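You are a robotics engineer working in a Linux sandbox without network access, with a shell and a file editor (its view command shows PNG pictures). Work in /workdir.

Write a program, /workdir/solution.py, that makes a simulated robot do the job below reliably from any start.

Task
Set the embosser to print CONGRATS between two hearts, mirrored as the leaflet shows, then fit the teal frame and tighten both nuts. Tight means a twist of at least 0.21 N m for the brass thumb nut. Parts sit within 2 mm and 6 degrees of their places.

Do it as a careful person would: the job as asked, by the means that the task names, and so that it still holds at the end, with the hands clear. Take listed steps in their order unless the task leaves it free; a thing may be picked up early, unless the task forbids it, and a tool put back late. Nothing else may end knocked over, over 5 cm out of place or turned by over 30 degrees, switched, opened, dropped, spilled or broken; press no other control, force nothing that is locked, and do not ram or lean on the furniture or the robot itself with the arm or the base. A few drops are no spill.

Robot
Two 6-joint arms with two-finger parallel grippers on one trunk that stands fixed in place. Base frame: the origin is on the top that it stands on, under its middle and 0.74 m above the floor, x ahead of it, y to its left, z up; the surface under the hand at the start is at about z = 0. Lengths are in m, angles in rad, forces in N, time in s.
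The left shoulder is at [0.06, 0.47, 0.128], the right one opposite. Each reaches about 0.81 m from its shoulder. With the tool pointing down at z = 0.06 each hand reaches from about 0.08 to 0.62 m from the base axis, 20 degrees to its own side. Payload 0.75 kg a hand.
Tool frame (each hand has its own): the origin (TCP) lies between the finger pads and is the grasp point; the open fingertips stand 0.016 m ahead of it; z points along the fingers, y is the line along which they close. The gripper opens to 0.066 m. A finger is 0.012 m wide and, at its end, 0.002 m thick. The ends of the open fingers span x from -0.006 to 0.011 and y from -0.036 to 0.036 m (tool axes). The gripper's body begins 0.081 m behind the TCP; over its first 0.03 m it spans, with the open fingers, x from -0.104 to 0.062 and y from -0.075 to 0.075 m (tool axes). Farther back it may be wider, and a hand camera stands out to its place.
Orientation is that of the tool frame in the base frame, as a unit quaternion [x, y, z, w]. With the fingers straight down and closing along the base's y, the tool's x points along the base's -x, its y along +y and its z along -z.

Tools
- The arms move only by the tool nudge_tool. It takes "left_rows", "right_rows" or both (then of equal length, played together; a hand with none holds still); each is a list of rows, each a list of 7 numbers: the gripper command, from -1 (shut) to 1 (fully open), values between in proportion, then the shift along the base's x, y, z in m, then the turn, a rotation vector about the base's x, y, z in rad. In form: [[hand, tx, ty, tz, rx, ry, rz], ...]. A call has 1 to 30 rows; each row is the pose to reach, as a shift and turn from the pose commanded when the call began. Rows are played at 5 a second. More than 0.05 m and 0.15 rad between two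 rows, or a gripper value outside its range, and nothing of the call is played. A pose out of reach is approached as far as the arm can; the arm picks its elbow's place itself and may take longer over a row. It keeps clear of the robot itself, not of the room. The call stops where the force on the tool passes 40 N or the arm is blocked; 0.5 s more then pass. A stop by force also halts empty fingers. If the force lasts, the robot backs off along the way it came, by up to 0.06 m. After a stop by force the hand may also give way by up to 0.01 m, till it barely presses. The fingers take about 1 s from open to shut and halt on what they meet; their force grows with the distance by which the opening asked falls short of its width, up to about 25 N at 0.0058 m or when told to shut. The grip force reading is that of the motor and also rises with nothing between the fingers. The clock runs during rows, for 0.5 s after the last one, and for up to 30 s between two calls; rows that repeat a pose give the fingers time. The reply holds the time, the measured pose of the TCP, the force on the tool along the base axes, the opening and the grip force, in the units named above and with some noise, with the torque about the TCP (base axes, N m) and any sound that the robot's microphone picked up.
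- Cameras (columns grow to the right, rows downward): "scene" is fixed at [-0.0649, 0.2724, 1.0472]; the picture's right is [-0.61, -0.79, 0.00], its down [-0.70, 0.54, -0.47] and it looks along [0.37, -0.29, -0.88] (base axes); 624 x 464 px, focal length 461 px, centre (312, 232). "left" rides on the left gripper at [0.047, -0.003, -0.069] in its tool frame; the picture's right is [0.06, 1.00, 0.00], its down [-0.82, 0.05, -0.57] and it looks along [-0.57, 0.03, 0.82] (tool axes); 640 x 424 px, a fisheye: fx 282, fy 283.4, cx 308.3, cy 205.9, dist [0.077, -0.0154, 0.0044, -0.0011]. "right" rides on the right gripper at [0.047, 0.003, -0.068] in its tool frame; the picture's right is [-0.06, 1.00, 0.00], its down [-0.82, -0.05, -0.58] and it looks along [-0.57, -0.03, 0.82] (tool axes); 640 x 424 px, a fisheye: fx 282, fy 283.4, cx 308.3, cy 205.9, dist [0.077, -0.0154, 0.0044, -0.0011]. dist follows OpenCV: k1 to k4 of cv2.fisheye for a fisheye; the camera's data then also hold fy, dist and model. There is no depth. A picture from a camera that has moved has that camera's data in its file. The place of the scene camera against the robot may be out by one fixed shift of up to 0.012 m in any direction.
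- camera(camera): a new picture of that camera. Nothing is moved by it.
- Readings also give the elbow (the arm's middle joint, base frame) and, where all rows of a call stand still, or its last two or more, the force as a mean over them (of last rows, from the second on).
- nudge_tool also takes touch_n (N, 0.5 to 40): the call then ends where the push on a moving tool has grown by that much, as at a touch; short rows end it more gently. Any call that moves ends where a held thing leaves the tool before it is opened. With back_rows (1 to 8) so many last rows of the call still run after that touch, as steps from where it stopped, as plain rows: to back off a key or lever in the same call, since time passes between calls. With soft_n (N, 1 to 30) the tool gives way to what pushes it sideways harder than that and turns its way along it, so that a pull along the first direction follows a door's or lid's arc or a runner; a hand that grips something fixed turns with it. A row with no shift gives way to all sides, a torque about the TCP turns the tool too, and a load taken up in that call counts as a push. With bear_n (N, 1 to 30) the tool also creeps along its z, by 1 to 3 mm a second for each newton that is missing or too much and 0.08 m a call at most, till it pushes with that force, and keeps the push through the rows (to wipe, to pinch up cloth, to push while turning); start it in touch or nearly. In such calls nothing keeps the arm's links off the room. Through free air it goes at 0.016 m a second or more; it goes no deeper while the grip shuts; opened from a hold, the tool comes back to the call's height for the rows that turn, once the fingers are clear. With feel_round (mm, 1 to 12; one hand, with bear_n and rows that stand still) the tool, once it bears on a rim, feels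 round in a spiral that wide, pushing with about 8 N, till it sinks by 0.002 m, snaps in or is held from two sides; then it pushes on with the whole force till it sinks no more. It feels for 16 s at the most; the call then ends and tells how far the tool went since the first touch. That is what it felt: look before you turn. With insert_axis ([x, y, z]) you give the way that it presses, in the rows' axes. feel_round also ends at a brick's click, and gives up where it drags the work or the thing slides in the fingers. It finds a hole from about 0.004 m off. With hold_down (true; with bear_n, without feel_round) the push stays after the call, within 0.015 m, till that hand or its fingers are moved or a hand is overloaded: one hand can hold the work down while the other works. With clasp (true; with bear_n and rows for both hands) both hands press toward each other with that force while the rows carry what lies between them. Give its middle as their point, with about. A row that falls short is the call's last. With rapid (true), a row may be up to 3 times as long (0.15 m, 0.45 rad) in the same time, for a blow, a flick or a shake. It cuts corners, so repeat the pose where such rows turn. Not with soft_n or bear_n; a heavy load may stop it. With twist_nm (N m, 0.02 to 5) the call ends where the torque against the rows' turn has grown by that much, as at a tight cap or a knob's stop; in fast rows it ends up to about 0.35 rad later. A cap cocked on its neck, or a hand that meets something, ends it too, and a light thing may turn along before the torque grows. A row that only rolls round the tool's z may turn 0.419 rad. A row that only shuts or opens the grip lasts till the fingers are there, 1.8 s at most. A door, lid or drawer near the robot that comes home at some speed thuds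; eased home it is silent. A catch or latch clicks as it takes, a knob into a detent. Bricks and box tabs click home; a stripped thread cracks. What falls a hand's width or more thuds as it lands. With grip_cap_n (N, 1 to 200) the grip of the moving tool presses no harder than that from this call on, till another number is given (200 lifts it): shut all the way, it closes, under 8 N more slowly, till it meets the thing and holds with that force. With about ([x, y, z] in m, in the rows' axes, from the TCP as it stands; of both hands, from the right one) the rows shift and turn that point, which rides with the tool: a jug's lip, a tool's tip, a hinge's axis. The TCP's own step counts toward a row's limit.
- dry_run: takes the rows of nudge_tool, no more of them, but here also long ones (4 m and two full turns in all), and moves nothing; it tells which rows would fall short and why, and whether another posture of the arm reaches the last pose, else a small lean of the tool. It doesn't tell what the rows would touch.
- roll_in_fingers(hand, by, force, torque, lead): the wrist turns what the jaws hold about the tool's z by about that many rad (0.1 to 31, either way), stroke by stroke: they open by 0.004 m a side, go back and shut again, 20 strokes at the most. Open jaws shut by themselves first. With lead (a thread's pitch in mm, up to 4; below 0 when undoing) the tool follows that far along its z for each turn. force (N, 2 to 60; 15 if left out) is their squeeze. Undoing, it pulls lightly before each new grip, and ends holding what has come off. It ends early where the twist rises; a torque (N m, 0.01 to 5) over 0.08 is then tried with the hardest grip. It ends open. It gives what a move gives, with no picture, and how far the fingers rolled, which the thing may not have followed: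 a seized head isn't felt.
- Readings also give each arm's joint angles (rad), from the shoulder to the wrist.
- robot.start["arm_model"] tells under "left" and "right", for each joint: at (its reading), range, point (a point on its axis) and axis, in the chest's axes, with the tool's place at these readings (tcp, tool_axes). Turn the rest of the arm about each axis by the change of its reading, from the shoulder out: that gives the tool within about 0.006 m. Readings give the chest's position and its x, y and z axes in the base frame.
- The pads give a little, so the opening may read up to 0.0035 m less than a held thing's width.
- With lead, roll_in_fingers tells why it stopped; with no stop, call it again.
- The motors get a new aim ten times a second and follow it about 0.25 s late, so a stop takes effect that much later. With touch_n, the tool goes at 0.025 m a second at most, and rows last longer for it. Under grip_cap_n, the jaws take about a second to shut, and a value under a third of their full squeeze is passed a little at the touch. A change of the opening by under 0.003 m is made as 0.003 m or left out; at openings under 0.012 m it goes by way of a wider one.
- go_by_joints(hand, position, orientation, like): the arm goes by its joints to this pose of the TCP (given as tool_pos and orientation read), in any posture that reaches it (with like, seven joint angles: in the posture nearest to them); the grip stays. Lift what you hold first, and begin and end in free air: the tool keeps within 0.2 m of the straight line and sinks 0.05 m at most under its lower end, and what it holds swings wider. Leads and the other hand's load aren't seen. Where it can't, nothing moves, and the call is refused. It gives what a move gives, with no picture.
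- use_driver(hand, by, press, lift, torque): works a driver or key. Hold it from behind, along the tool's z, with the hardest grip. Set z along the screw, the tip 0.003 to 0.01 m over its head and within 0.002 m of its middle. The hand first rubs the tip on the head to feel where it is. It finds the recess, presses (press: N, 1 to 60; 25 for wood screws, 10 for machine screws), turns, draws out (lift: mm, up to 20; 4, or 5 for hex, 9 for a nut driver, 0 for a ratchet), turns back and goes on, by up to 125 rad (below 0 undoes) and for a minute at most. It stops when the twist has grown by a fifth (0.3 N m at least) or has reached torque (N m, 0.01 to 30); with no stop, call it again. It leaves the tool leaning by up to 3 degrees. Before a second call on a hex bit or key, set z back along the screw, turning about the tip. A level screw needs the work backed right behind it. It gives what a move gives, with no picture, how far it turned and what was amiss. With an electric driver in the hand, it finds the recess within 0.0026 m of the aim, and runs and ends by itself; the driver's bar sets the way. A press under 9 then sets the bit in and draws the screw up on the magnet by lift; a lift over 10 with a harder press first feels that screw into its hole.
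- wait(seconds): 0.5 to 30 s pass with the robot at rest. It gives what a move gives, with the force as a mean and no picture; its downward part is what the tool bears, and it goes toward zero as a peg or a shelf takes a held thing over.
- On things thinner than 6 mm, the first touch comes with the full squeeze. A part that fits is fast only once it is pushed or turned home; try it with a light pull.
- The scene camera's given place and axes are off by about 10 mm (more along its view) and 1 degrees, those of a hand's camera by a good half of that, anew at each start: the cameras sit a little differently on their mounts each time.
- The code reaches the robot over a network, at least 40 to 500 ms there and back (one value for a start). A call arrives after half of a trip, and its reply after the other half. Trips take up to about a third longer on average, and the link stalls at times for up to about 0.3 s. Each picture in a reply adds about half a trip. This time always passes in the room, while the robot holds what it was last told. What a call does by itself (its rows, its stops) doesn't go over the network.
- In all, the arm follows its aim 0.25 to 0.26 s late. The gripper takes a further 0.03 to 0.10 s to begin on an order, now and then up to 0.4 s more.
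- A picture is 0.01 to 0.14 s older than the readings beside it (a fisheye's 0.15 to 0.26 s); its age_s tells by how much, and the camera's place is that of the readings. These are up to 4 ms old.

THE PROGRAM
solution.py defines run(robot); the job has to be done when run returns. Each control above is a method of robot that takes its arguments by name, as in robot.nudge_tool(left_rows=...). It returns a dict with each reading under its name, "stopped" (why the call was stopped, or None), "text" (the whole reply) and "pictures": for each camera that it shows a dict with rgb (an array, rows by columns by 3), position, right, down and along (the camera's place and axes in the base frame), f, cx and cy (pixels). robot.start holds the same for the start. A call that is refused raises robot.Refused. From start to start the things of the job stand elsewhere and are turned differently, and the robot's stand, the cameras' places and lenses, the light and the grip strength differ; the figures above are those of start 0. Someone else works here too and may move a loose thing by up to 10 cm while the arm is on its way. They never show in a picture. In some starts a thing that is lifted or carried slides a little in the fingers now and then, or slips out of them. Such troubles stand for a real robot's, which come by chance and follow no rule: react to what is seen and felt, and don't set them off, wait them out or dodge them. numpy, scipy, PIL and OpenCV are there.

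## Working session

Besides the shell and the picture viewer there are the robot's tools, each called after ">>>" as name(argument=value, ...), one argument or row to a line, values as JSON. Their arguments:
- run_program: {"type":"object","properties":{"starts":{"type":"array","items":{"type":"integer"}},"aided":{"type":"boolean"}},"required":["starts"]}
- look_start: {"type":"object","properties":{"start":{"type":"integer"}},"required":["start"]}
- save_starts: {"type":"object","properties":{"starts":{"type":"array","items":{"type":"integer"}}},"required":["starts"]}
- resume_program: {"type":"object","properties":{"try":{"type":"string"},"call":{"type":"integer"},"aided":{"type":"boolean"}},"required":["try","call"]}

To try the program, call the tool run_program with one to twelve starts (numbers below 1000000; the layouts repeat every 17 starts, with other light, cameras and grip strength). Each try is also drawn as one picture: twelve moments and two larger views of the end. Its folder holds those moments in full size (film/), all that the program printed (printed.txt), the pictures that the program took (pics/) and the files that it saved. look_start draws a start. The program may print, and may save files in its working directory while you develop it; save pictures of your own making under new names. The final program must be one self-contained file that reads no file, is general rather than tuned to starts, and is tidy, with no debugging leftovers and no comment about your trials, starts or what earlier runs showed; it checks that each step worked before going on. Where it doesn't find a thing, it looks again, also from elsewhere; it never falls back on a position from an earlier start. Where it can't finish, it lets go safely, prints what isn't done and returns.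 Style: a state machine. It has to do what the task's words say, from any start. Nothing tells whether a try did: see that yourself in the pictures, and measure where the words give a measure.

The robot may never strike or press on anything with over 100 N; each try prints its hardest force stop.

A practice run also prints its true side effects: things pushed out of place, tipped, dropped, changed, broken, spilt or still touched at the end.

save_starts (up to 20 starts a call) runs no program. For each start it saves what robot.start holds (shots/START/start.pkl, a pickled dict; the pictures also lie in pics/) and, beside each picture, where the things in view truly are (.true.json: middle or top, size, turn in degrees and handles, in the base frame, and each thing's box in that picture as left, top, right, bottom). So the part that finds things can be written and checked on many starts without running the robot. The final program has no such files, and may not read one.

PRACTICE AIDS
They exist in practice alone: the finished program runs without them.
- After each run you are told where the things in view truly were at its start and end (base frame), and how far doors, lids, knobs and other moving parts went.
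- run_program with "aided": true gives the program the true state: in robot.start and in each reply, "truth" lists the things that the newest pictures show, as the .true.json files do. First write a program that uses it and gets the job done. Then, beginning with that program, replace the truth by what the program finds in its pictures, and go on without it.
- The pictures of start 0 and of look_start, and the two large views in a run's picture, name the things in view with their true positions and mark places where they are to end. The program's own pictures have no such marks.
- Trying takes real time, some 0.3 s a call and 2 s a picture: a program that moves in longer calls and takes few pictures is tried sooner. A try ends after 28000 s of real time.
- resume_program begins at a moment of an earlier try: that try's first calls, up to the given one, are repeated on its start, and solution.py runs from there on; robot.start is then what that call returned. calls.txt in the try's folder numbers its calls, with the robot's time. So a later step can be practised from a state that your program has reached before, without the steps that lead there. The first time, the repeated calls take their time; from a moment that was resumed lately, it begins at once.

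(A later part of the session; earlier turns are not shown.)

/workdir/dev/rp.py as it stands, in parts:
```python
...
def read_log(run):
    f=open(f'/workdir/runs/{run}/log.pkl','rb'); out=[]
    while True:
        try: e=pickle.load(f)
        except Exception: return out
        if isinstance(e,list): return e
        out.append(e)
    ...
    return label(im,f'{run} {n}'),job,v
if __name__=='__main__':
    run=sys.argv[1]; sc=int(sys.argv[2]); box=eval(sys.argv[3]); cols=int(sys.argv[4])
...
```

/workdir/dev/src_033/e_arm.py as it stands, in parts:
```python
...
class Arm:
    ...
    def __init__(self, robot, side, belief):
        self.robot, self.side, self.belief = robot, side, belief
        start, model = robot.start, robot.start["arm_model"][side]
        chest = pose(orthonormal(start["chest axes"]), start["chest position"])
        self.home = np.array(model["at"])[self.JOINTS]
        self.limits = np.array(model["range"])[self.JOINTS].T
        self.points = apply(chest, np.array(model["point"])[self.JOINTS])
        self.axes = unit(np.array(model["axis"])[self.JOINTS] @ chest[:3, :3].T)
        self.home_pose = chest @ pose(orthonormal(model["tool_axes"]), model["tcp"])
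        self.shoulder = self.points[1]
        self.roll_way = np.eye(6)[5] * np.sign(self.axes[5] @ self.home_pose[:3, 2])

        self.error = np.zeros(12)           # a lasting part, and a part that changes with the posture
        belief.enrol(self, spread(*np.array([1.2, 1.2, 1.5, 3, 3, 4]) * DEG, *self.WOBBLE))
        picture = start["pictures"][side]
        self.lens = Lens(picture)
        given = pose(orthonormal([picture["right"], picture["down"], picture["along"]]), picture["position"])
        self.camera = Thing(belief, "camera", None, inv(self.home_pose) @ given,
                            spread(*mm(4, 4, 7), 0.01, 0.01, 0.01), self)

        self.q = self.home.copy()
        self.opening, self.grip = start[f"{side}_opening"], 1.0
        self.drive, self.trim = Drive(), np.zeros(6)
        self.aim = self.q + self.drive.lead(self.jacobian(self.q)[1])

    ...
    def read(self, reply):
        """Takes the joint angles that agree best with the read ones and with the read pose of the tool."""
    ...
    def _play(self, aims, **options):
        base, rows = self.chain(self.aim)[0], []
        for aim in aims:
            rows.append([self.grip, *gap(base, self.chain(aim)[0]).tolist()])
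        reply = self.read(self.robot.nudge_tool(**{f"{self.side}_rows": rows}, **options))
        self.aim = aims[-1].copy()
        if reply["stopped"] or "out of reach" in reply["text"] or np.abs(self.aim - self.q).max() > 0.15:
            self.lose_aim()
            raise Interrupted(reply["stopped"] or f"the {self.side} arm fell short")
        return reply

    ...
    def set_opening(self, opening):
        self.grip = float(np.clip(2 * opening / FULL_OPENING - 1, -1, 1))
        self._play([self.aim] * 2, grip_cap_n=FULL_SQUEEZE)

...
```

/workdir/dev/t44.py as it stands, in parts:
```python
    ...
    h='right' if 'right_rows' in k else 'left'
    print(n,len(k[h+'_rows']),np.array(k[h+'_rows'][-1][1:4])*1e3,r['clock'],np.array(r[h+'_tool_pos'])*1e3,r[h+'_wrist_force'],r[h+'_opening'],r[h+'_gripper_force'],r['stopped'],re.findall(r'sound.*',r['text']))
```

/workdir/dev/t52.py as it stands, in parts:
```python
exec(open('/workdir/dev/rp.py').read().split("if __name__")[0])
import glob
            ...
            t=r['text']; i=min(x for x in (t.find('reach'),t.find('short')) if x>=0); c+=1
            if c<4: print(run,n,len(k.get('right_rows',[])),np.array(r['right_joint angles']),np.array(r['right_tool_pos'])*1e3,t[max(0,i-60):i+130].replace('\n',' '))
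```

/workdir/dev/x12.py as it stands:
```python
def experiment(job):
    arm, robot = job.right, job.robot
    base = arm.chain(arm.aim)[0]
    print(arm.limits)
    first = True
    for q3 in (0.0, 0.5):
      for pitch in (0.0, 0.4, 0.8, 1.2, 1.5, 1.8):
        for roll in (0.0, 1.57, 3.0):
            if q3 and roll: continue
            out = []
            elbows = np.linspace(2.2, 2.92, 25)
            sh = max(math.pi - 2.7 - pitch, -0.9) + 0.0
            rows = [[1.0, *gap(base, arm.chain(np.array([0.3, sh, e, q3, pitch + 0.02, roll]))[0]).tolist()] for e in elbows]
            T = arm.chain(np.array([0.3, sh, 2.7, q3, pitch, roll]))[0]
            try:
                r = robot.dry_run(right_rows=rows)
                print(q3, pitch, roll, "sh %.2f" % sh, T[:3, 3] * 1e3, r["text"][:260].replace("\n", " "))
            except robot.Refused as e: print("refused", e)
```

```bash
cd /workdir; cat src/g_plan.py src/h_steps.py; cat dev/rec.py; cat dev/build.sh; cat dev/ed.py
```

```text
# ---------------------------------------------------------------- keeping clear

PAGE = pose(rot(X_AXIS * (math.pi / 2 - PAGE_LEAN + 0.05)))
SOLID = {
    "rail": [(np.eye(4), mm(-162, -28, 0), mm(162, 28, 20))] +
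            [(np.eye(4), mm(x - 4, -4, 0), mm(x + 4, 4, 42)) for x in (-143, 143)],
    "frame": [(np.eye(4), mm(-160, -22, 0), mm(160, 22, 10))],
    "nut": [(flat(0, 0, turn), mm(-13, -8, 0), mm(13, 8, 18)) for turn in np.arange(4) * math.pi / 4],
    # with the leaflet go the wall behind it and the leaflets of the next workplaces
    "leaflet": [(PAGE, mm(a, -30, -150), mm(b, 315, 0)) for a, b in ((-213, 213), (420, 950), (-950, -420))] +
               [(np.eye(4), mm(-1200, 185, 0), mm(1200, 500, 900))],
}
TILE_SOLID = [(np.eye(4), mm(-8.8, -9.5, 0), mm(8.8, 9.5, 26)), (np.eye(4), *TILE_BOXES[1])]
HAND_SOLID = [(np.eye(4), mm(-104, -75, -260), mm(62, 75, -81)), (np.eye(4), mm(-25, -60, -81), mm(62, 60, -40)),
              (np.eye(4), mm(-21, -45, -40), mm(19, 45, 16))]


def hand_points(opening):
    """Points on the skin of the fingers, the camera and the gripper's body, in the tool frame."""
    points = [np.linspace(hull, np.roll(hull, 1, 0), 7).reshape(-1, 3) for hull in finger_hulls(opening)]
    for xs, ys, zs in (((35, 62), (-15, 15), (-55,)), ((-35, 0, 35), range(-75, 76, 25), (-81, -115)),
                       ((-104, -70, 62), (-35, 0, 35), (-81, -115)), ((-50, 50), (-50, 50), (-160, -210))):
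        points.append(mm(*itertools.product(xs, ys, zs)))
    return np.vstack(points)


def leaning(towards, angle):
    """The turn that leans a downward tool so that it points that far towards a level direction."""
    return pose(rot(np.cross(unit([*towards[:2], 0]), UP) * angle))


class Room:
    """The boxes that a hand, and what it holds, has to keep clear of. Alone: the other hand will be out of the way."""

    def __init__(self, scene, arm, but=(), alone=False):
        boxes = [(np.eye(4), mm(-48, -48, 0), mm(48, 48, 95)), (np.eye(4), mm(-45, -30, 0), mm(25, 45, 600))]
        for other in scene.arms:
            for turn in (0, math.pi / 4):
                base = flat(*other.shoulder[:2], turn)
                boxes += [(base, mm(-95, -40, 0), mm(95, 40, 20)), (base, mm(-40, -95, 0), mm(40, 95, 20)),
                          (base, mm(-45, -45, 0), mm(45, 45, 200))]
            if other is not arm and not alone:
                boxes += moved_boxes(HAND_SOLID, other.pose())
        held = [thing for thing in scene.things() if thing.carrier is arm]
        for thing in scene.things():
            if thing not in held and thing not in but:
                boxes += moved_boxes(SOLID.get(thing.kind, TILE_SOLID), thing.pose())
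        boxes += scene.clutter
        self.arm = arm
        self.back = np.array([inv(B) for B, _, _ in boxes])
        self.middle = np.array([(lo + hi) / 2 for _, lo, hi in boxes])
        self.half = np.array([(hi - lo) / 2 for _, lo, hi in boxes])
        self.load = np.zeros((0, 3))
        for thing in held:
            for box in moved_boxes(SOLID.get(thing.kind, TILE_SOLID), thing.local):
                ends = corners(box)
                self.load = np.vstack([self.load, *np.linspace(ends[:4], ends[4:], 40 if thing is scene.frame else 2)])

    def distances(self, points):
        local = np.einsum("bij,nj->bni", self.back[:, :3, :3], points) + self.back[:, None, :3, 3]
        beyond = np.abs(local - self.middle[:, None]) - self.half[:, None]
        return (np.linalg.norm(np.maximum(beyond, 0), axis=2) + np.minimum(beyond.max(2), 0)).min(0)

    def clearance(self, poses, opening, floor=-0.02):
        """The least distance of the hand and its load from the boxes, and from a level floor."""
        skin = np.vstack([hand_points(opening), self.load])
        return min(min(self.distances(points).min(), points[:, 2].min() - floor)
                   for points in (apply(T, skin) for T in poses))

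    def lifted(self, q, rise, pull=0.0):
        """The joints with the tool raised, and drawn towards the shoulder; at full stretch the shoulder alone lifts."""
        T = self.arm.tool_at(q)
        way = (T[:3, 3] - self.arm.shoulder) * (1, 1, 0)
        pull = min(pull, max(np.linalg.norm(way) - 0.2, 0))
        raised = self.arm.solve(shift(*(rise * UP - pull * unit(way))) @ T, q, 0.2)
        if raised is None:
            turn = np.array([0, rise / np.linalg.norm(way), 0, 0, 0, 0])
            raised = max(q + turn, q - turn, key=lambda joints: self.arm.tool_at(joints)[2, 3])
        return raised

    def route(self, goal, opening):
        """Legs from where the arm is to the goal: the lowest way that stays well clear."""
        arm, best = self.arm, None
        ends = [arm.tool_at(q) for q in (arm.q, goal)]

        def least_room(path):
            return min(self.clearance([arm.tool_at(q) for q in path], opening, LETTER_TOP), *(fold_margin(q) / 4 for q in path))

        enough = min(0.012, least_room([arm.q, goal]) - 0.001)
        lowest = min(T[2, 3] for T in ends)
        for level, pull in itertools.product(lowest + np.array([0, 0.02, 0.045, 0.08, 0.13, 0.2]), (0, 0.07, 0.15)):
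            up, over = [self.lifted(q, max(level - T[2, 3], 0), pull) for q, T in zip((arm.q, goal), ends)]
            stations = [arm.q, up, over, goal]
            clearance = least_room([q for a, b in zip(stations, stations[1:])
                                    for q in np.linspace(a, b, 2 + int(np.abs(b - a) @ [25, 25, 20, 10, 10, 5]))[1:]])
            if best is None or clearance > best[0] + 0.002:
                best = clearance, stations
            if clearance >= enough:
                break
        stations = best[1]
        return [list(np.linspace(a, b, 5)[1:]) for a, b in zip(stations, stations[1:]) if np.abs(b - a).max() > 1e-4]

    def vantage(self, target, distance, yaws):
        """Joints at which the camera sees the target above the fingertips, as nearly from above as can be."""
        arm = self.arm
        sight = unit([-math.sin(12 * DEG), 0, math.cos(12 * DEG)])
        for farther, lean, yaw in itertools.product((1, 1.2, 1.45), np.arange(0, 41, 10) * DEG, yaws):
            T = leaning(target - arm.shoulder, lean) @ flat(0, 0, yaw) @ DOWN @ pose(rot(Y_AXIS * 8 * DEG))
            T[:3, 3] = target - T[:3, :3] @ (arm.camera.local[:3, 3] + sight * distance * farther)
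            q = arm.solve(T)
            if q is not None and np.linalg.norm((T[:3, 3] - arm.shoulder)[:2]) > 0.16 and \
                    self.clearance([T], FULL_OPENING) > 0.025:
                return q
        return None


# ---------------------------------------------------------------- the steps, and how to grip for them

HOVER = 45 * MM
TURNING_OPENING = 38 * MM
THREAD_PITCH = 1 * MM


class Step:
    """One part to be fitted.

    homes: the poses on the rail that count; mouth: how far above its home it begins to engage;
    key points: those that have to be within the slack of their places by then;
    catch: how far into the mouth it is surely engaged; rest: the height to which it then slides by itself.
    """

    def __init__(self, name, kind, homes, mouth, key_points, slack, catch=2.2 * MM, rest=0.0):
        self.name, self.kind, self.homes = name, kind, homes
        self.mouth, self.key_points, self.slack = mouth, np.array(key_points), slack
        self.catch, self.rest = catch, rest
        self.home = self.part = None
        self.may_be_home = self.verified = self.done = False
        self.tries = 0

    def is_home(self, part, raised=0.0):
        """Whether a part that rides on the rail is in its place, or at most so much above it."""
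        off = inv(self.home) @ part.local
        heights = apply(off, np.c_[self.key_points, np.zeros(len(self.key_points))])[:, 2]
        if self.kind == "nut":
            return np.linalg.norm(off[:2, 3]) < 2.5 * MM and heights.max() < 1.25 * raised + 2 * MM
        return np.linalg.norm(off[:2, 3]) < 2 * MM and heights.max() < 1.5 * MM and abs(yaw_of(off)) < 6 * DEG


def name_of(kind):
    return "heart" if kind == "♥" else kind


def list_steps():
    half_turns = [np.eye(4), flat(0, 0, math.pi)]
    steps = [Step(f"tile {index + 1} ({name_of(letter)})", letter,
                  [pocket(index) @ turn for turn in half_turns[:1 + (letter in SAME_UPSIDE_DOWN)]],
                  RAIL_TOP - POCKET_FLOOR, mm(*itertools.product((-9, 9), (-14, 14))), 0.5 * MM)
             for index, letter in enumerate(WORD)]
    steps.append(Step("the frame", "frame", [shift(z=RAIL_TOP) @ turn for turn in half_turns],
                      STUD_TOP - RAIL_TOP, mm((-143, 0), (143, 0)), 0.55 * MM))
    for side, x in (("right", STUD_X), ("left", -STUD_X)):
        steps.append(Step(f"the {side} nut", "nut",
                          [flat(x, 0, turn, RAIL_TOP + FRAME_HEIGHT) for turn in np.arange(12) * 30 * DEG],
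                          STUD_TOP - RAIL_TOP - FRAME_HEIGHT, mm((0, 0)), 0.5 * MM, 3 * MM, NUT_REST))
    return steps


class Jaws:
    """How a kind of part is gripped: its width, the openings to come with, where the pads go, from which sides,
    and how far the tool may lean if the part is to be fitted with that grip."""

    def __init__(self, width, openings, height, offset, turns, fitting_lean=0):
        self.width, self.openings = width * MM, mm(*openings)
        self.height, self.offset = height * MM, offset * MM
        self.turns, self.fitting_lean = np.array(turns) * DEG, fitting_lean * DEG

    def holds(self, leans):
        """The poses of the tool in the part's axes, each with its lean about the line that the fingers close on."""
        for lean, turn in itertools.product(leans, self.turns):
            yield flat(0, 0, turn, self.height + abs(lean) * 6 * MM) @ pose(rot(Y_AXIS * lean)) @ \
                shift(self.offset, 0, 12 * MM) @ DOWN, lean


TILE_JAWS = Jaws(18.5, (38, 32, 27), 15, 2.5, (0, 90, 180, 270))
JAWS = {"frame": Jaws(44, (58, 52), 6.5, 2.5, (0, 180)), "nut": Jaws(28, (46, 40, 35), 10, 0, range(0, 360, 20), 15)}


class Grip:
    def __init__(self, arm, q, hold, opening, direct, cost):
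        self.arm, self.q, self.hold, self.opening, self.direct, self.cost = arm, q, hold, opening, direct, cost


def strain(q):
    """A cost for a nearly straight elbow, a tightly folded one, and a wrist that is rolled nearly to its stop."""
    return 12 * max(0.85 - q[2], 0) + 600 * max(0.06 - fold_margin(q), 0) + 3 * max(abs(q[5]) - 2.8, 0)


def best_home(scene, step, arm, hold):
    """The cost of fitting a part that is held so, and the home to take it to; None if the arm cannot.
    The camera should look along the rail: over its empty pockets, or from its end."""
    options = []
    for home in step.homes:
        q = arm.solve(scene.rail.pose() @ shift(z=step.mouth + 4 * MM) @ home @ hold)
        heading = yaw_of(home @ hold @ DOWN)
        if q is not None and (step.kind == "nut" or abs(math.sin(heading)) < 0.3):
            wanted = math.pi if step.kind == "nut" and home[0, 3] > 0 else 0
            options.append((strain(q) + abs(wrap(heading - wanted)), home))
    return min(options, key=lambda option: option[0], default=None)


def plan_grip(scene, step, T, but, leans=(0, 12, -12, 23, -23, 34, -34, 42, -42), shun=()):
    """The best grip on a part that stands at T. A direct one takes it home; any other takes it to a better place."""
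    jaws, best = JAWS.get(step.kind, TILE_JAWS), None
    for arm in scene.arms:
        room = Room(scene, arm, but, alone=True)
        for hold, lean in jaws.holds(np.array(leans) * DEG):
            may_finish = abs(lean) <= jaws.fitting_lean
            if best and best.cost < 8 * abs(lean) + (0 if may_finish else 12):
                break
            q = arm.solve(T @ hold, roll_slack=0.13)
            if q is None:
                continue
            finish = best_home(scene, step, arm, hold) if may_finish else None
            cost = strain(q) + 8 * abs(lean) + (finish[0] if finish else 12)
            cost += 0.15 * abs(q[5] - arm.q[5]) + sum(
                15 for tool in shun if np.linalg.norm(gap(tool, arm.tool_at(q)) * [1, 1, 1, 0.02, 0.02, 0.02]) < 0.008)
            if best and cost > best.cost:
                continue
            way = [arm.tool_at(joints) for joints in np.linspace(q, room.lifted(q, HOVER), 4)]
            for rank, opening in enumerate(jaws.openings):
                clearance = room.clearance(way, opening)
                total = cost + 0.6 * rank + 0.5 * max(7 - clearance / MM, 0) + 4 * max(2.5 - clearance / MM, 0)
                if clearance > 0 and (best is None or total < best.cost):
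                    best = Grip(arm, q, hold, opening, finish is not None, total)
    return best


def plan_relay(scene, step, arm, part):
    """A free place on the table where the arm can set the part down, and from which a direct grip takes it home."""
    room, hold = Room(scene, arm, [part]), inv(part.local)
    opening = JAWS.get(step.kind, TILE_JAWS).openings[1]
    spots = np.array([(x, y, 0.005) for x in np.arange(0.14, 0.5, 0.015) for y in np.arange(-0.35, 0.12, 0.015)])
    spots = spots[np.linalg.norm((spots - arm.shoulder)[:, :2], axis=1) < 0.66]
    costs = np.linalg.norm(spots - part.position(), axis=1) + 10 * np.maximum(0.05 - room.distances(spots), 0)
    for other in scene.arms:
        costs += 4 * np.maximum(np.linalg.norm((spots - other.shoulder)[:, :2], axis=1) - 0.55, 0)
    found = []
    for spot in spots[np.argsort(costs)[:240:3]]:
        for turn in np.array([0, 45, -45, 90, -90, 135, -135, 180]) * DEG:
            T = flat(*spot[:2], yaw_of(part.pose()) + turn)
            q = arm.solve(T @ hold)
            if q is None or strain(q) > 2 or room.clearance([T @ hold, shift(z=HOVER) @ T @ hold], opening) < 8 * MM:
                continue
            grip = plan_grip(scene, step, T, [part], leans=(0, 12, -12))
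            if grip and grip.direct:
                found.append((grip.cost + strain(q) + 0.2 * abs(turn), T))
                if found[-1][0] < 2 or len(found) > 12:
                    return min(found, key=lambda entry: entry[0])[1]
    return min(found, key=lambda entry: entry[0])[1] if found else None


def on_nut(nut, lean, heading=0.0):
    """The pose of the tool that turns a nut: on its axis, with the fingertips just under its knurl."""
    return shift(*nut.position() + 12 * MM * UP) @ lean @ flat(0, 0, heading, 8.3 * MM) @ DOWN


def plan_strokes(scene, arm, nut, lean):
    """The joints at which the strokes on a nut begin, and how far each may turn; None if the arm cannot.
    The camera should begin by looking along the rail."""
    room, q = Room(scene, arm, [nut], alone=True), arm.solve(on_nut(nut, lean), roll_slack=1)
    if q is None or q[2] < 0.6:
        return None
    rolls = np.arange(-2.9, 2.95, 0.1)
    starts = [np.r_[q[:5], roll * arm.roll_way[5]] for roll in rolls]
    tools = [arm.tool_at(joints) for joints in starts]
    clear = [room.clearance([T, shift(z=0.02) @ T], TURNING_OPENING) > 4 * MM for T in tools]
    outward = unit(nut.position() - scene.rail.position())
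    for count in (30, 20, 12, 6):
        options = [first for first in range(len(rolls) - count) if all(clear[first:first + count + 1])]
        if options:
            return starts[max(options, key=lambda first: tools[first][:3, 0] @ outward)], count * 0.1
    return None

# ---- development harness
import pickle, time, traceback, sys, os, io
np.set_printoptions(precision=1, suppress=True, linewidth=200)
class Recorder:
    def __init__(s, robot):
        s._r = robot; s.start = robot.start; s.Refused = robot.Refused; s.file = open("log.pkl", "wb"); s.note("start", {}, robot.start); s.t0 = time.time(); s.clock = 0; s.n = 0; s.now = robot.start.get("truth", [])
    def __getattr__(s, name):
        f = getattr(s._r, name)
        def call(**k):
            r = f(**k); s.clock = r.get("clock", s.clock); s.n += 1; s.last = r
            c = dict(r); c["pictures"] = {n: {**p, "rgb": cv2.imencode(".png", p["rgb"])[1]} for n, p in r.get("pictures", {}).items()}
            s.note(name, k, c)
            if time.time() - s.t0 > LIMIT * 60: raise TimeoutError("dev time limit")
            if r.get("truth"): s.now = r["truth"]
            return r
        return call
    def note(s, *e): pickle.dump(e, s.file); s.file.flush()
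    def save(s): s.file.close()
class _P(pickle.Pickler):
    def persistent_id(s, o):
        if isinstance(o, Recorder): return ("robot",)
        if isinstance(o, enum.Enum): return ("state", o.name)
        if isinstance(o, type) and globals().get(o.__name__) is o: return ("class", o.__name__)
        if id(o) in s.shared: return ("shared", s.shared[id(o)])
class _U(pickle.Unpickler):
    def persistent_load(s, p):
        return s.robot if p[0] == "robot" else State[p[1]] if p[0] == "state" else s.shared[p[1]] if p[0] == "shared" else globals()[p[1]]
def _shared(job): return [job.scene.glyphs, job.scene.templates, job.right.lens, job.left.lens] + [g.outline for g in job.scene.glyphs.values()]
def _dump(o, name, shared=()):
    p = _P(open(name, "wb")); p.shared = {id(x): i for i, x in enumerate(shared)}; p.dump(o)
def _load(name, robot, shared=()):
    u = _U(open(name, "rb")); u.robot = robot; u.shared = shared; return u.load()
def load_job(folder, n, robot): return _load(f"{folder}/ck/{n:04d}.pkl", robot, _load(f"{folder}/ck/shared.pkl", robot))
LOG = None
def say(*a): print(*a, file=LOG, flush=True)
def instrument(robot):
    obs = Scene.observe
    def observe(s, arm):
        v = obs(s, arm)
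        _dump(JOB, f"ck/p{robot.n:04d}.pkl", _shared(JOB)) if os.environ.get("CKPICS") else None
        say(f"   pic {robot.n}", arm.side, " ".join(f"{t.kind}:{f.count}/{len(f.error)}" + ("" if t in v.seen else "!") for t, f in v.attempts.items() if f), "parts", "".join(p.kind[0] if p not in v.seen else "[" + p.kind[0] + "]" for p in s.loose()),
            *(["held", pose_to_step(inv(JOB.grip.hold @ JOB.part.local) ) * 1e3] if JOB.holding() else []))
        return v
    Scene.observe = observe
    tj = Arm.turn_joints
    def turn_joints(s, step, joints):
        q = s.q; tj(s, step, joints)
        say(f"   turn {robot.n}", (step * 1e3)[joints], "got", (s.q - q) * 1e3, *(["at", pose_to_step(inv(JOB.place(0)) @ JOB.part.pose()) * 1e3] if JOB.holding() else []))
    Arm.turn_joints = turn_joints
    sk = Job.stroke
    def stroke(s, turn, pace, squeeze, twist):
        at = (inv(s.arm.pose()) @ s.part.pose())[:3, 3] * 1e3; r = sk(s, turn, pace, squeeze, twist)
        t = [x for x in robot.now if "nut" in x["name"] and np.linalg.norm(np.array(x["centre"][:2]) - s.part.position()[:2]) < .04] + [x for x in robot.now if "rail" in x["name"]]
        say(f"   stroke {robot.n}", turn, twist, r, at, "h %.2f" % (s.height() * 1e3), *(["yaw", (t[0]["yaw"] - t[1]["yaw"]) % 360, t[0]["centre"][2], t[1]["centre"][:2], t[1]["yaw"]] if len(t) == 2 else []))
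        return r
    Job.stroke = stroke
    for st in State:
        name = st.name.lower()
        if not hasattr(Job, name): continue
        def wrapped(s, f=getattr(Job, name), name=name):
            _dump(s, f"ck/{robot.n:04d}.pkl", _shared(s)) if not os.path.exists(f"ck/{robot.n:04d}.pkl") else None
            t = time.process_time(); say(f"{robot.n} t={robot.clock:.0f} {name}", s.step.name if s.step else "", s.arm.side)
            try: r = f(s)
            except Interrupted as e: say("   STOP", str(e)[:100]); raise
            if name == "choose" and r is State.APPROACH: say("   grip", s.grip.arm.side, s.part.position() * 1e3, "direct", s.grip.direct, "cost %.1f" % s.grip.cost, "open", s.grip.opening, "q", [round(float(x), 2) for x in s.grip.q], "cpu %.1f" % (time.process_time() - t))
            if name == "grasp": say("   opening", s.arm.opening)
            if name == "verify": say("   done", bool(s.step.part), pose_to_step(inv(s.place(0)) @ s.part.pose()) * 1e3)
            return r
        setattr(Job, name, wrapped)
def run(robot):
    global JOB, LOG
    robot = Recorder(robot); os.makedirs("ck", exist_ok=True); LOG = open("trace.txt", "w")
    try:
        if RESUME: JOB = load_job(*RESUME, robot); robot.n = RESUME[1]
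        else: JOB = Job(robot)
        _dump(_shared(JOB), "ck/shared.pkl"); instrument(robot)
        (globals().get("experiment") or Job.run)(JOB)
        print("errors", [a.error[:6] / DEG for a in JOB.scene.arms], "clock", robot.clock)
    except Exception: traceback.print_exc(file=sys.stdout)
    finally: robot.save()
RESUME = None; LIMIT = 75; cv2.setNumThreads(1)
_load_job = load_job
def load_job(*a):
    job = _load_job(*a); job.scene.__dict__.setdefault("visits", np.zeros(CELLS.shape[:2])); return job
#!/bin/bash
# usage: dev/build.sh [extra files appended]
cd /workdir; cat src/*.py "$@" > solution.py; python3 -m py_compile solution.py; rm -rf __pycache__; wc -l solution.py
def sub(f,a,b,n=1):
    s=open(f).read(); assert s.count(a)>=1,(f,a); assert n!=1 or s.count(a)==1,(f,a,s.count(a)); open(f,'w').write(s.replace(a,b))
def between(f,a,z,b):
    s=open(f).read(); assert s.count(a)==1,(f,a,s.count(a)); i=s.index(a); j=s.index(z,i); open(f,'w').write(s[:i]+b+s[j:])
A,B,C,D,E_,F,G,H,I=['/workdir/src/'+x for x in 'a_math.py b_edges.py c_parts.py d_belief.py e_arm.py f_scene.py g_plan.py h_steps.py i_job.py'.split()]
```

```bash
cd /workdir; cat > dev/t60.py <<'E'
exec(open('/workdir/dev/rp.py').read().split("if __name__")[0])
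np.set_printoptions(precision=2)
L=read_log('033_start55')
for n,(nm,k,r) in enumerate(L):
    if nm=='nudge_tool' and 'grip_cap_n' in k:
        side='right' if 'right_rows' in k else 'left'
        print(n,side,round(k[side+'_rows'][0][0],2),r[side+'_opening'],r[side+'_gripper_force'],r['clock'],r['stopped'])
print(L[39][2]['text'])
print()
L=read_log('033_start51')
for n,(nm,k,r) in enumerate(L):
    if nm=='nudge_tool' and ('reach' in r['text'] or 'short' in r['text']):
        t=r['text']; i=min(x for x in (t.find('reach'),t.find('short')) if x>=0)
        print(n,len(k.get('right_rows',[])),np.array(r['right_joint angles']),np.array(r['right_tool_pos'])*1e3,t[max(0,i-60):i+200].replace('\n',' '))
E
python3 dev/t60.py; grep -n -A3 -B8 "fell short" runs/033_start51/trace.txt | cut -c1-200 | head -90
```

```text
34 right 0.15 0.0379 0.1 74.2 None
39 right -1.0 0.0262 21.8 87.7 None
40 right 0.15 0.0382 0.1 89.4 None
43 right 0.15 0.0382 0.1 94.3 None
48 right -1.0 0.0262 22.0 107.6 None
49 right 0.15 0.0382 0.0 109.7 None
53 left 0.15 0.0379 0.1 121.8 None
58 left -1.0 0.0166 21.3 135.5 None
64 left -0.03 0.0317 0.0 147.7 None
68 right 0.15 0.0382 0.0 159.7 None
74 right -1.0 0.0262 21.5 174.3 None
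75 right 0.15 0.0382 0.1 175.6 None
78 right 0.15 0.0382 0.0 180.3 None
84 right -1.0 0.0262 22.5 194.7 None
85 right 0.15 0.0382 0.2 196.0 None
90 left 0.15 0.0377 0.1 208.7 None
95 left -1.0 0.0166 21.9 222.1 None
101 left -0.03 0.0317 0.0 233.8 None
103 left 0.15 0.0377 0.1 238.6 None
108 left -1.0 0.0166 21.6 246.3 None
114 left -0.03 0.0317 0.1 258.3 None
116 left 0.15 0.0377 0.0 262.7 None
120 left -1.0 0.0166 21.7 269.5 None
126 left -0.03 0.0317 0.2 281.2 None
128 left 0.15 0.0377 0.1 286.1 None
132 left -1.0 0.0166 22.0 292.7 None
138 left -0.03 0.0317 0.1 304.4 None
140 left 0.15 0.0377 0.0 308.9 None
144 left -1.0 0.0166 21.8 315.5 None
150 left -0.03 0.0317 0.1 327.2 None
152 left 0.15 0.0377 0.1 331.8 None
156 left -1.0 0.0166 21.6 338.4 None
162 left -0.03 0.0317 0.0 350.0 None
clock: 87.7
left_tool_pos: [0.3063, 0.4758, 0.2699]
left_orientation: [0.003, 0.999, 0.033, 0.01]
left_wrist_force: [2.7, -1.2, -0.4]
left_mean force: [2.46, -1.1, 0.43]
left_torque: [-0.06, -0.06, 0.05]
left_opening: 0.066
left_gripper_force: 0.1
left_joint angles: [0.031, -0.375, 0.0, 1.812, -0.068, 1.688, 0.016]
left_elbow: [0.005, 0.472, 0.429]
right_tool_pos: [0.172, -0.0173, 0.0211]
right_orientation: [0.581, 0.814, -0.002, -0.007]
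right_wrist_force: [-0.6, -4.1, 0.8]
right_mean force: [-1.1, -5.61, 1.01]
right_torque: [-0.12, 0.04, 0.1]
right_opening: 0.0262
right_gripper_force: 21.8
right_joint angles: [1.323, 0.517, 0.0, 1.534, 0.016, 1.089, 2.555]
right_elbow: [0.1088, -0.2761, 0.3591]
right joints allow a turn about the tool's z of: [0.349, -5.585]
chest position: [-0.0001, -0.0, 0.128]
chest axes: [[1.0, 0.0, 0.0], [0.0, 1.0, 0.0], [0.0, 0.0, 1.0]]

211 14 [ 0.82 -0.31  0.    2.52 -0.07  1.31 -0.19] [ 162.3 -381.3   67.9] 187] right_elbow: [0.037, -0.495, 0.4319] right hand out of reach, approached as far as the arm can: row 1 (row 1: the arm would meet the robot's body; short by 0.004 m and 0.017 rad) right joints allow a turn about the tool's z of: [0.524, 0.0] chest position
216 30 [ 0.84 -0.27  0.    2.43 -0.09  1.47  1.4 ] [ 161.9 -383.    90.4] 398] right_elbow: [0.0441, -0.487, 0.433] right hand out of reach, approached as far as the arm can: row 17 (row 17: the arm would meet the robot's body; short by 0.001 m and 0.07 rad) right joints allow a turn about the tool's z of: [0.0, 0.0] chest position:
220 14 [ 0.84 -0.27  0.    2.44 -0.09  1.47  1.4 ] [ 161.3 -383.    89.8] 03] right_elbow: [0.0451, -0.487, 0.4329] right hand out of reach, approached as far as the arm can: row 1 (row 1: the arm would meet the robot's body; short by 0.006 m and 0.035 rad) right joints allow a turn about the tool's z of: [0.0, 0.0] chest position: 
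224 20 [ 0.84 -0.27  0.    2.44 -0.09  1.47  1.4 ] [ 161.  -383.3   89.6] 03] right_elbow: [0.0451, -0.487, 0.4329] right hand out of reach, approached as far as the arm can: row 2 (row 2: the arm would meet the robot's body; short by 0.002 m and 0.105 rad) right joints allow a turn about the tool's z of: [0.0, 0.0] chest position: 
228 19 [ 0.84 -0.27  0.    2.44 -0.09  1.47  1.4 ] [ 160.9 -383.4   89.4] 03] right_elbow: [0.0451, -0.487, 0.4329] right hand out of reach, approached as far as the arm can: row 2 (row 2: the arm would meet the robot's body; short by 0.003 m and 0.105 rad) right joints allow a turn about the tool's z of: [0.0, 0.0] chest position: 
233 22 [ 0.06 -0.2   0.    2.46  0.39  1.54 -2.68] [ 174.4 -387.5   96.1] 676] right_elbow: [0.06, -0.4699, 0.4342] right hand out of reach, approached as far as the arm can: row 18 (row 18: the arm would meet the robot's body; short by 0.007 m and 0.0 rad) right joints allow a turn about the tool's z of: [0.0, -0.349] chest positio
238 19 [ 0.06 -0.17  0.    2.45  0.38  1.52  0.45] [ 177.  -388.2   90.6] 45] right_elbow: [0.0669, -0.4699, 0.434] right hand out of reach, approached as far as the arm can: row 15 (row 15: the arm would meet the robot's body; short by 0.004 m and 0.0 rad) right joints allow a turn about the tool's z of: [2.618, 0.0] chest position
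242 20 [ 0.07 -0.17  0.    2.46  0.38  1.51  0.44] [ 176.8 -387.4   89.7] 44] right_elbow: [0.0681, -0.4689, 0.434] right hand out of reach, approached as far as the arm can: row 2 (row 2: the arm would meet the robot's body; short by 0.007 m and 0.105 rad) right joints allow a turn about the tool's z of: [2.618, 0.0] chest position
247 19 [ 0.07 -0.2   0.    2.46  0.39  1.55 -2.69] [ 172.7 -386.9   98.3] 691] right_elbow: [0.058, -0.4701, 0.434] right hand out of reach, approached as far as the arm can: row 15 (row 15: the arm would meet the robot's body; short by 0.009 m and 0.0 rad) right joints allow a turn about the tool's z of: [0.0, -0.349] chest positio
180-206 t=548 verify tile 7 (A) right
181-   pic 207 right rail:132/136 frame:72/72 O:64/84 N:68/93 A:105/113 R:85/97 G:70/87 parts Pn[S]E♥Tn
182-   done True [-0.2  0.6  0.1  0.5  4.   5.5]
183-207 t=548 choose tile 7 (A) right
184-   grip right [ 162.3 -389.6    0. ] direct False cost 15.6 open 0.038 q [0.83, -0.17, 2.58, -0.08, 1.11, -0.16] cpu 0.2
185-207 t=548 approach tile 8 (T) right
186-   pic 210 right rail:11/11! parts PnS[E]♥[T]n
187-210 t=558 grasp tile 8 (T) right
188:   STOP the right arm fell short
189-211 t=560 recover tile 8 (T) right
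190-   pic 214 right rail:39/43 frame:6/6! parts PnS[E]♥[T]n
191-214 t=565 choose tile 8 (T) right
192-   grip right [ 162.5 -389.5   -0. ] direct False cost 17.8 open 0.038 q [0.87, -0.03, 2.5, -0.11, 1.24, 2.99] cpu 0.3
193-214 t=565 approach tile 8 (T) right
194:   STOP the right arm fell short
195-216 t=572 recover tile 8 (T) right
196-   pic 218 right frame:6/17! parts PnSE♥[T]n
197-218 t=573 choose tile 8 (T) right
198-   grip right [ 162.5 -389.3   -0.1] direct False cost 24.9 open 0.038 q [0.06, 0.03, 2.54, 0.4, 1.24, 0.34] cpu 0.5
199-218 t=573 approach tile 8 (T) right
200:   STOP the right arm fell short
201-220 t=578 recover tile 8 (T) right
202-   pic 222 right frame:5/17! parts PnSE♥[T]n
203-222 t=579 choose tile 8 (T) right
204-   grip right [ 162.5 -389.4   -0.2] direct False cost 30.4 open 0.038 q [0.83, -0.17, 2.58, -0.08, 1.1, -0.15] cpu 0.4
205-222 t=579 approach tile 8 (T) right
206:   STOP the right arm fell short
207-224 t=583 recover tile 8 (T) right
208-   pic 226 right frame:4/16! parts PnSE♥[T]n
209-226 t=585 choose tile 8 (T) right
210-   grip right [ 162.4 -389.4   -0.2] direct False cost 32.6 open 0.038 q [0.86, -0.03, 2.5, -0.1, 1.24, 2.99] cpu 0.6
211-226 t=585 approach tile 8 (T) right
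212:   STOP the right arm fell short
213-228 t=589 recover tile 8 (T) right
214-   pic 230 right frame:6/17! parts PnSE♥[T]n
215-230 t=591 choose tile 8 (T) right
216-   grip right [ 162.5 -389.5   -0.2] direct False cost 33.5 open 0.038 q [0.07, 0.0, 2.55, 0.4, 1.24, -2.79] cpu 0.5
217-230 t=591 approach tile 8 (T) right
218:   STOP the right arm fell short
219-233 t=607 recover tile 8 (T) right
220-   pic 235 right  parts PnS[E]♥[T]n
221-235 t=609 choose tile 8 (T) right
222-   grip right [ 162.7 -389.5   -0.3] direct False cost 38.5 open 0.038 q [0.06, 0.03, 2.54, 0.4, 1.24, 0.34] cpu 0.4
223-235 t=609 approach tile 8 (T) right
224:   STOP the right arm fell short
225-238 t=623 recover tile 8 (T) right
226-   pic 240 right rail:10/12! frame:9/29! parts PnS[E]♥[T]n
227-240 t=625 choose tile 8 (T) right
228-   grip right [ 162.7 -389.6   -0.3] direct False cost 45.3 open 0.038 q [0.83, -0.17, 2.58, -0.08, 1.1, -0.16] cpu 0.4
229-240 t=625 approach tile 8 (T) right
230:   STOP the right arm fell short
231-242 t=629 recover tile 8 (T) right
232-   pic 244 right rail:7/12! frame:7/28! parts PnS[E]♥[T]n
233-244 t=630 choose tile 8 (T) right
234-   grip right [ 162.7 -389.5   -0.4] direct False cost 46.5 open 0.038 q [0.07, 0.01, 2.55, 0.4, 1.25, -2.79] cpu 0.4
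235-244 t=630 approach tile 8 (T) right
236:   STOP the right arm fell short
237-247 t=645 recover tile 8 (T) right
238-   pic 249 right  parts PnS[E]♥[T]n
239-249 t=647 choose tile 8 (T) right
```

```bash
cd /workdir; cat src/c_parts.py; sed -n 1,75p runs/033_start55/trace.txt | cut -c1-200
```

```text
# ---------------------------------------------------------------- the shapes of the parts

WORD = "♥CONGRATS♥"                     # mirrored: it runs from the robot's right to its left
RAIL_TOP, POCKET_FLOOR, POCKET_PITCH = 20 * MM, 13.6 * MM, 20.97 * MM
STUD_X, STUD_TOP = 143 * MM, 42 * MM
FRAME_HEIGHT, NUT_HEIGHT = 10 * MM, 18 * MM
NUT_REST = 6 * MM                       # how high over the frame a nut rests before it is turned
LETTER_FOOT, LETTER_TOP = 23.9 * MM, 26 * MM
PAGE_LEAN = 34 * DEG
BODY, ACROSS = 1, 2                     # tags of outline points


def mm(*values):
    return np.array(values, float) * MM


TILE_BOXES = [(mm(-8.8, -9.5, 0), mm(8.8, 9.5, 23.1)), (mm(-8.8, -13.7, 0), mm(8.8, 13.7, 5.6))]


def pocket(index):
    return shift((4.5 - index) * POCKET_PITCH, 0, POCKET_FLOOR)


def rail_outline():
    rail = Outline([(mm(-162, -28, 0), mm(162, 28, 13))] + [(mm(x - 3, -3, 20), mm(x + 3, 3, 41)) for x in (-143, 143)])
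    for s in (-1, 1):
        rail.line(mm(-161.6, s * 27.5, 20), mm(161.6, s * 27.5, 20), 5 * MM, -s * Y_AXIS)
        rail.line(mm(s * 161.6, -27.5, 20), mm(s * 161.6, 27.5, 20), 5 * MM, -s * X_AXIS, tag=ACROSS)
        for index in range(len(WORD)):
            x = pocket(index)[0, 3] / MM
            rail.line(mm(x - 9.8, s * 14.45, 20), mm(x + 9.8, s * 14.45, 20), 5 * MM, s * Y_AXIS, -s * Y_AXIS)
            rail.line(mm(x + s * 9.8, -14.45, 20), mm(x + s * 9.8, 14.45, 20), 5 * MM, s * X_AXIS,
                      0.15 * UP - s * X_AXIS, tag=ACROSS)
        rail.circle((s * STUD_X, 0, STUD_TOP), 2.15 * MM, 8, 0)
    return rail


def frame_outline(bore=3.3 * MM):
    frame = Outline([(mm(-160, -22, 1.5), mm(160, -10.6, 10)), (mm(-160, 10.6, 1.5), mm(160, 22, 10)),
                     (mm(-160, -22, 1.5), mm(-106, 22, 10)), (mm(106, -22, 1.5), mm(160, 22, 10))])
    for s in (-1, 1):
        for a, b, out, pitch, tag in (((-160, s * 21.9), (160, s * 21.9), s * Y_AXIS, 7, BODY),
                                      ((s * 160, -21.9), (s * 160, 21.9), s * X_AXIS, 4, ACROSS),
                                      ((-106, s * 10.55), (106, s * 10.55), -s * Y_AXIS, 7, BODY),
                                      ((s * 106, -10.55), (s * 106, 10.55), -s * X_AXIS, 4, ACROSS)):
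            frame.line(mm(*a, 10), mm(*b, 10), pitch * MM, -out, -out, "teal", tag)
            frame.line(mm(*a, 10), mm(*b, 10), pitch * MM, -out, out - 0.1 * UP, "light", tag)
            if out @ mm(*a, 0) > 0:
                frame.line(mm(*a, 0.3), mm(*b, 0.3), pitch * MM, -out, out - 0.1 * UP, "teal", tag)
        frame.circle((s * STUD_X, 0, FRAME_HEIGHT), bore, 10, 1)
    return frame


def nut_outline():
    nut = Outline([(mm(-9.5, -9.5, 7.5), mm(9.5, 9.5, 17.5))])
    angles = np.arange(48) * 7.5 * DEG
    out = np.stack([np.cos(angles), np.sin(angles), 0 * angles], 1)
    along = np.cross(UP, out)
    nut.add(13.85 * MM * out + 17.7 * MM * UP, along, -out, 0.15 * UP - out, "brass", BODY)
    nut.add(13.3 * MM * out + NUT_HEIGHT * UP, along, 0, out - 0.15 * UP)
    nut.add(13.9 * MM * out + 7.1 * MM * UP, along, -out, out - 0.1 * UP, "brass", BODY)
    nut.circle(17.7 * MM * UP, 3.6 * MM, 10, 0)
    return nut


class Fallen:
    """A kind of part as it shows from any side: its outline, and poses about its middle that cover all ways to lie."""

    def __init__(self, is_nut):
        if is_nut:
            self.outline, middle = Outline(), 11 * MM
            self.outline.boxes = [(flat(0, 0, turn), mm(-r, -r, low), mm(r, r, high)) for turn in (0, 0.52, 1.05)
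                                  for r, low, high in ((9.6, 7.3, 17.6), (5.2, 0.2, 7.3))]
            for z, radius, count in ((17.7, 13.8, 36), (7.1, 13.9, 36), (0, 7.3, 20), (17.8, 3.6, 10), (0.1, 3.4, 10)):
                self.outline.circle(z * MM * UP, radius * MM, count, 0)
        else:
            self.outline, middle = Outline(TILE_BOXES), 11 * MM
            for lo, hi in TILE_BOXES:
                lo = np.r_[lo[:2], 0 if hi[2] < 10 * MM else TILE_BOXES[1][1][2]]
                for a, b in itertools.combinations(itertools.product(*zip(lo, hi)), 2):
                    if np.count_nonzero(np.subtract(a, b)) == 1:
                        self.outline.line(a, b, 3 * MM)
        self.poses = []
        for tilt in np.arange(0, 181, 22.5) * DEG:
            for heading in np.linspace(0, 2 * math.pi, max(round(14 * math.sin(tilt)), 1), endpoint=False):
                for spin in np.arange(1 if is_nut else 6) * 30 * DEG:
                    self.poses.append(flat(0, 0, heading) @ pose(rot(Y_AXIS * tilt)) @ flat(0, 0, spin, -middle))


def leaflet_outline():
    page = pose(rot(X_AXIS * (math.pi / 2 - PAGE_LEAN)))
    sheet = Outline([(mm(-210, 0, -2), mm(210, 320, 0))])
    sheet.line(mm(-210, 2, 0), mm(210, 2, 0), 8 * MM, Y_AXIS)
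    for s in (-1, 1):
        sheet.line(mm(s * 210, 2, 0), mm(s * 210, 200, 0), 8 * MM, -s * X_AXIS)
    return Outline().joined(sheet, page)


def finger_outline(opening):
    edges = (((-0.5, 0.1, 14), (-21, 5.8, -42.4), -X_AXIS, 2.5), ((1.5, 0, 15.7), (10, 0, 15.8), UP, 1.4),
             ((8.5, 5.5, -29.3), (10.7, 6.7, -40.8), -X_AXIS, 2), ((11.7, 6.8, -43.5), (18.2, 7.4, -50.3), -X_AXIS, 1.6),
             ((19.1, 7.7, -55.6), (12.1, 7.2, -55.9), UP, 1.4), ((9.5, 1.8, 16.6), (18.6, 21.8, -28.9), X_AXIS, 2.1))
    fingers = Outline()
    for s in (-1, 1):
        for a, b, rising, pitch in edges:
            a, b = [(mm(*end) + opening / 2 * Y_AXIS) * (1, s, 1) for end in (a, b)]
            fingers.line(a, b, pitch * MM, rising, trim=0)
    return fingers


def finger_hulls(opening):
    """Corner points of convex pieces that cover the fingers, in the tool frame."""
    pieces = (((-0.5, 0, 16), (10, 2, 16), (19, 22, -29), (-21, 6, -42)),
              ((19, 22, -29), (28, 35, -50), (28, 8, -50), (21, 6, -37), (-21, 6, -42), (-23, 7, -58), (25, 9, -65)))
    return [(mm(*piece) + opening / 2 * Y_AXIS) * (1, s, 1) for piece in pieces for s in (-1, 1)]


def arc(x, y, a, b, first, last):
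    angles = np.linspace(first, last, 40) * DEG
    return list(zip(x + a * np.cos(angles), y + b * np.sin(angles)))


def bowl(width, bottom):
    return [(-4, -6), (-4, 6)] + arc(0.8, (6 + bottom) / 2, width, (6 - bottom) / 2, 90, -90) + [(-4, bottom)]


HEART = arc(3.55, 2.77, 3.55, 3.55, -46, 172) + arc(-3.55, 2.77, 3.55, 3.55, 8, 226) + [(0, -5.7)]
STROKES = {                             # middle lines in mm, as the letters print
    "♥": [],
    "A": [[(-5, -6), (0, 5.9), (5, -6)], [(-3.5, -2.6), (3.5, -2.6)]],
    "C": [arc(0.4, 0, 5.2, 6, 45, 315)],
    "E": [[(4, 6), (-4, 6), (-4, -6), (4, -6)], [(-4, 0), (3, 0)]],
    "G": [arc(0, 0, 4.9, 5.9, 52, 348) + [(0.8, -1.25)]],
    "N": [[(-4.5, -6), (-4.5, 6), (4.5, -6), (4.5, 6)]],
    "O": [arc(0, 0, 5, 6, 0, 360)],
    "P": [bowl(3.4, -0.8)],
    "R": [bowl(3.2, -0.4), [(0, -0.4), (4.5, -6)]],
    "S": [arc(0, 3, 4.2, 3, 30, 270) + arc(0, -3, 4.2, 3, 90, -150)],
    "T": [[(-4.9, 6), (4.9, 6)], [(0, 6), (0, -5.9)]],
}
SAME_UPSIDE_DOWN = "NOS"


class Glyph:
    """The raised, mirrored letter of a tile: as a drawing, and as an outline together with the tile's body."""

    SIZE, CELL = 240, 0.1 * MM
    PATCH = np.stack([*np.meshgrid(*[np.linspace(-9.3, 9.3, 32) * MM] * 2), np.zeros((32, 32))], -1)

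    def __init__(self, letter):
        self.letter = letter
        ink = np.zeros((self.SIZE, self.SIZE), np.uint8)

        def cells(points):
            return np.round((mm(*points) * (-1, 1) / self.CELL + self.SIZE / 2) * 16).astype(np.int32)

        cv2.polylines(ink, [cells(stroke) for stroke in STROKES[letter]], False, 1, 22, shift=4)
        if letter == "♥":
            cv2.fillPoly(ink, [cells(HEART)], 1, shift=4)
        self.ink = ink.astype(np.float32)
        self.soft = cv2.GaussianBlur(self.ink, (0, 0), 8)
        self.middle = np.r_[(np.argwhere(ink).mean(0)[::-1] - self.SIZE / 2) * self.CELL, 0]
        self.outline = self._body()
        rise = np.gradient(cv2.GaussianBlur(self.ink, (0, 0), 3))
        for contour in cv2.findContours(ink, cv2.RETR_LIST, cv2.CHAIN_APPROX_NONE)[0]:
            for z, every, facing in ((LETTER_TOP, 11, (1, 1, 0.15)), (LETTER_FOOT, 26, (-1, -1, 0))):
                u, v = contour[::every, 0].T
                inward = unit(np.stack([rise[1][v, u], rise[0][v, u], 0.0 * u], 1))
                points = np.stack([u - self.SIZE / 2, v - self.SIZE / 2, 0 * u], 1) * self.CELL + z * UP
                self.outline.add(points, np.cross(UP, inward), inward, (inward + UP) * facing, "red")

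    @staticmethod
    def _body():
        body = Outline(TILE_BOXES)
        (x, y, top), (_, foot, rim) = TILE_BOXES[0][1], TILE_BOXES[1][1]
        for s in (-1, 1):
            edges = [((-x, s * y, top), (x, s * y, top)), ((s * x, -y, top), (s * x, y, top)),
                     ((-x, s * foot, rim), (x, s * foot, rim)), ((-x, s * foot, 0), (x, s * foot, 0)),
                     ((s * x, -foot, 0), (s * x, foot, 0))]
            edges += [((s * x, t * y, rim), (s * x, t * y, top)) for t in (-1, 1)]
            for a, b in edges:
                body.line(a, b, 2.2 * MM, tag=BODY)
        return body

    def drawn(self, points):
        cells = (points[..., :2] / self.CELL + self.SIZE / 2).astype(np.float32)
        return cv2.remap(self.soft, cells[..., 0], cells[..., 1], cv2.INTER_LINEAR)

    def likeness(self, photo, T):
        """Correlation between the picture and this letter on a tile with the pose T in the camera."""
        points = self.PATCH + LETTER_TOP * UP
        ray = points - inv(T)[:3, 3]
        ray /= np.maximum(-ray[..., 2:], 1e-3)
        drawing = np.max([self.drawn(points + ray * depth) for depth in mm(0, 1.1, 2.2)], 0)
        return float(standard(drawing) @ standard(photo.sample("red", photo.lens.project(apply(T, points)))))


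def standard(patch):
    return unit(patch.ravel() - patch.mean())
0 t=0 find_rail  right
   pic 3 right  parts 
3 t=7 survey  right
   pic 5 right rail:249/259 frame:158/173 parts [T][P]
   pic 7 right rail:152/158 frame:134/164 parts TP[R][S][♥][E][A][N]
   pic 9 right rail:201/205 frame:212/242 parts TPRS♥E[A][N][O]
   pic 11 right rail:87/89 frame:111/137 parts [T]P[R]S♥[E]A[N][O][n]
   pic 13 right rail:166/186 frame:48/60 parts [T][P]RS♥[E][A][N]O[n]
   pic 15 right rail:84/84 frame:171/172 parts [T][P]RS♥EANOn[C]
   pic 17 right rail:69/74 frame:96/96 parts T[P]RS♥EANOn[C]
   pic 19 right  parts TPRS♥EANOnC
   pic 21 right  parts TPRS♥EANOnC
   pic 24 left rail:240/245 frame:208/235 parts TPRS♥EANOnC[♥][n]
   pic 26 left frame:18/18! parts TPRS♥EANOnC♥n[G]
   pic 28 left rail:154/156 frame:124/135 parts TPRS♥EANOnC[♥][n][G]
   pic 30 left rail:199/201 frame:26/33! parts TPR[S][♥]EANOnC[♥][n][G]
   pic 32 left rail:28/31! frame:38/40 parts TPR[S][♥]EANOnC[♥]nG
32 t=66 choose  left
   grip right [167.7 -11.1  -0. ] direct True cost 0.4 open 0.038 q [1.32, 0.52, 1.53, 0.02, 1.09, 2.53] cpu 1.0
32 t=66 approach tile 1 (heart) left
   pic 36 right rail:120/140 frame:68/73 parts TPR[S][♥]EANOnC♥nG
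36 t=81 grasp tile 1 (heart) right
   STOP the fingers did not close on the part for tile 1 (heart)
39 t=88 recover tile 1 (heart) right
   pic 42 right rail:114/136 frame:68/73 parts TPR[S][♥]EANOnC♥nG
42 t=92 choose tile 1 (heart) right
   grip right [168.9 -11.3  -0.2] direct True cost 3.6 open 0.038 q [1.33, 0.53, 1.51, 0.01, 1.1, -0.6] cpu 1.0
42 t=92 approach tile 1 (heart) right
   pic 46 right rail:62/75 parts TPR[S][♥]EANOnC♥nG
46 t=102 grasp tile 1 (heart) right
   STOP the fingers did not close on the part for tile 1 (heart)
48 t=108 recover tile 1 (heart) right
   pic 51 right rail:53/68 parts TPR[S][♥]EANOnC♥nG
51 t=112 choose tile 1 (heart) right
   grip left [162.5 -10.2  -0. ] direct False cost 12.2 open 0.038 q [1.4, 0.6, 1.38, -0.07, 1.14, -1.37] cpu 0.8
51 t=112 approach tile 1 (heart) right
   pic 56 left rail:26/26! parts TPRS[♥]E[A]NOnC♥nG
56 t=130 grasp tile 1 (heart) left
   opening 0.0166
59 t=138 choose tile 1 (heart) left
59 t=138 relay tile 1 (heart) left
   pic 61 left rail:77/78 ♥:58/62 parts TPR[S]E[A]NOnC♥nG held [-0.1  1.  -1.4  2.9 -3.9 -1. ]
65 t=150 choose tile 1 (heart) left
   grip right [169.3  10.1   0. ] direct True cost 0.4 open 0.038 q [1.33, 0.58, 1.42, 0.02, 1.14, 2.53] cpu 0.6
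65 t=150 approach tile 1 (heart) left
   pic 70 right rail:125/152 frame:81/86 parts TPRS[♥]EANOnC♥nG
70 t=167 grasp tile 1 (heart) right
   STOP the fingers did not close on the part for tile 1 (heart)
74 t=174 recover tile 1 (heart) right
   pic 77 right rail:114/147 frame:75/81 parts TPR[S][♥]EANOnC♥nG
77 t=178 choose tile 1 (heart) right
   grip right [169.1  10.7  -0. ] direct True cost 3.6 open 0.038 q [1.34, 0.6, 1.39, 0.02, 1.15, -0.61] cpu 0.6
77 t=178 approach tile 1 (heart) right
   pic 81 right rail:40/53 parts TPRS[♥]EANOnC[♥]nG
81 t=188 grasp tile 1 (heart) right
   STOP the fingers did not close on the part for tile 1 (heart)
84 t=195 recover tile 1 (heart) right
   pic 87 right rail:36/46 parts TPRS[♥]EANOnC[♥]nG
87 t=198 choose tile 1 (heart) right
   grip left [163.8  11.9  -0. ] direct False cost 12.2 open 0.038 q [1.38, 0.53, 1.5, -0.06, 1.09, -1.36] cpu 0.6
87 t=198 approach tile 1 (heart) right
   pic 93 left rail:31/33 parts TPRS[♥]EANOnC♥nG
93 t=217 grasp tile 1 (heart) left
   opening 0.0166
96 t=225 choose tile 1 (heart) left
96 t=225 relay tile 1 (heart) left
   pic 98 left rail:86/86 ♥:60/64 parts TPR[S]E[A]NOnC♥nG held [-0.2  0.9 -2.2 -8.9 -3.7  0.3]
102 t=236 choose tile 1 (heart) left
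   grip left [170.4   9.2   0. ] direct False cost 12.0 open 0.038 q [1.37, 0.54, 1.48, -0.06, 1.11, -1.37] cpu 1.1
102 t=236 approach tile 1 (heart) left
   pic 105 left rail:29/29! parts TPRS[♥]E[A]NOnC♥nG
105 t=240 grasp tile 1 (heart) left
   opening 0.0166
109 t=249 choose tile 1 (heart) left
109 t=249 relay tile 1 (heart) left
```

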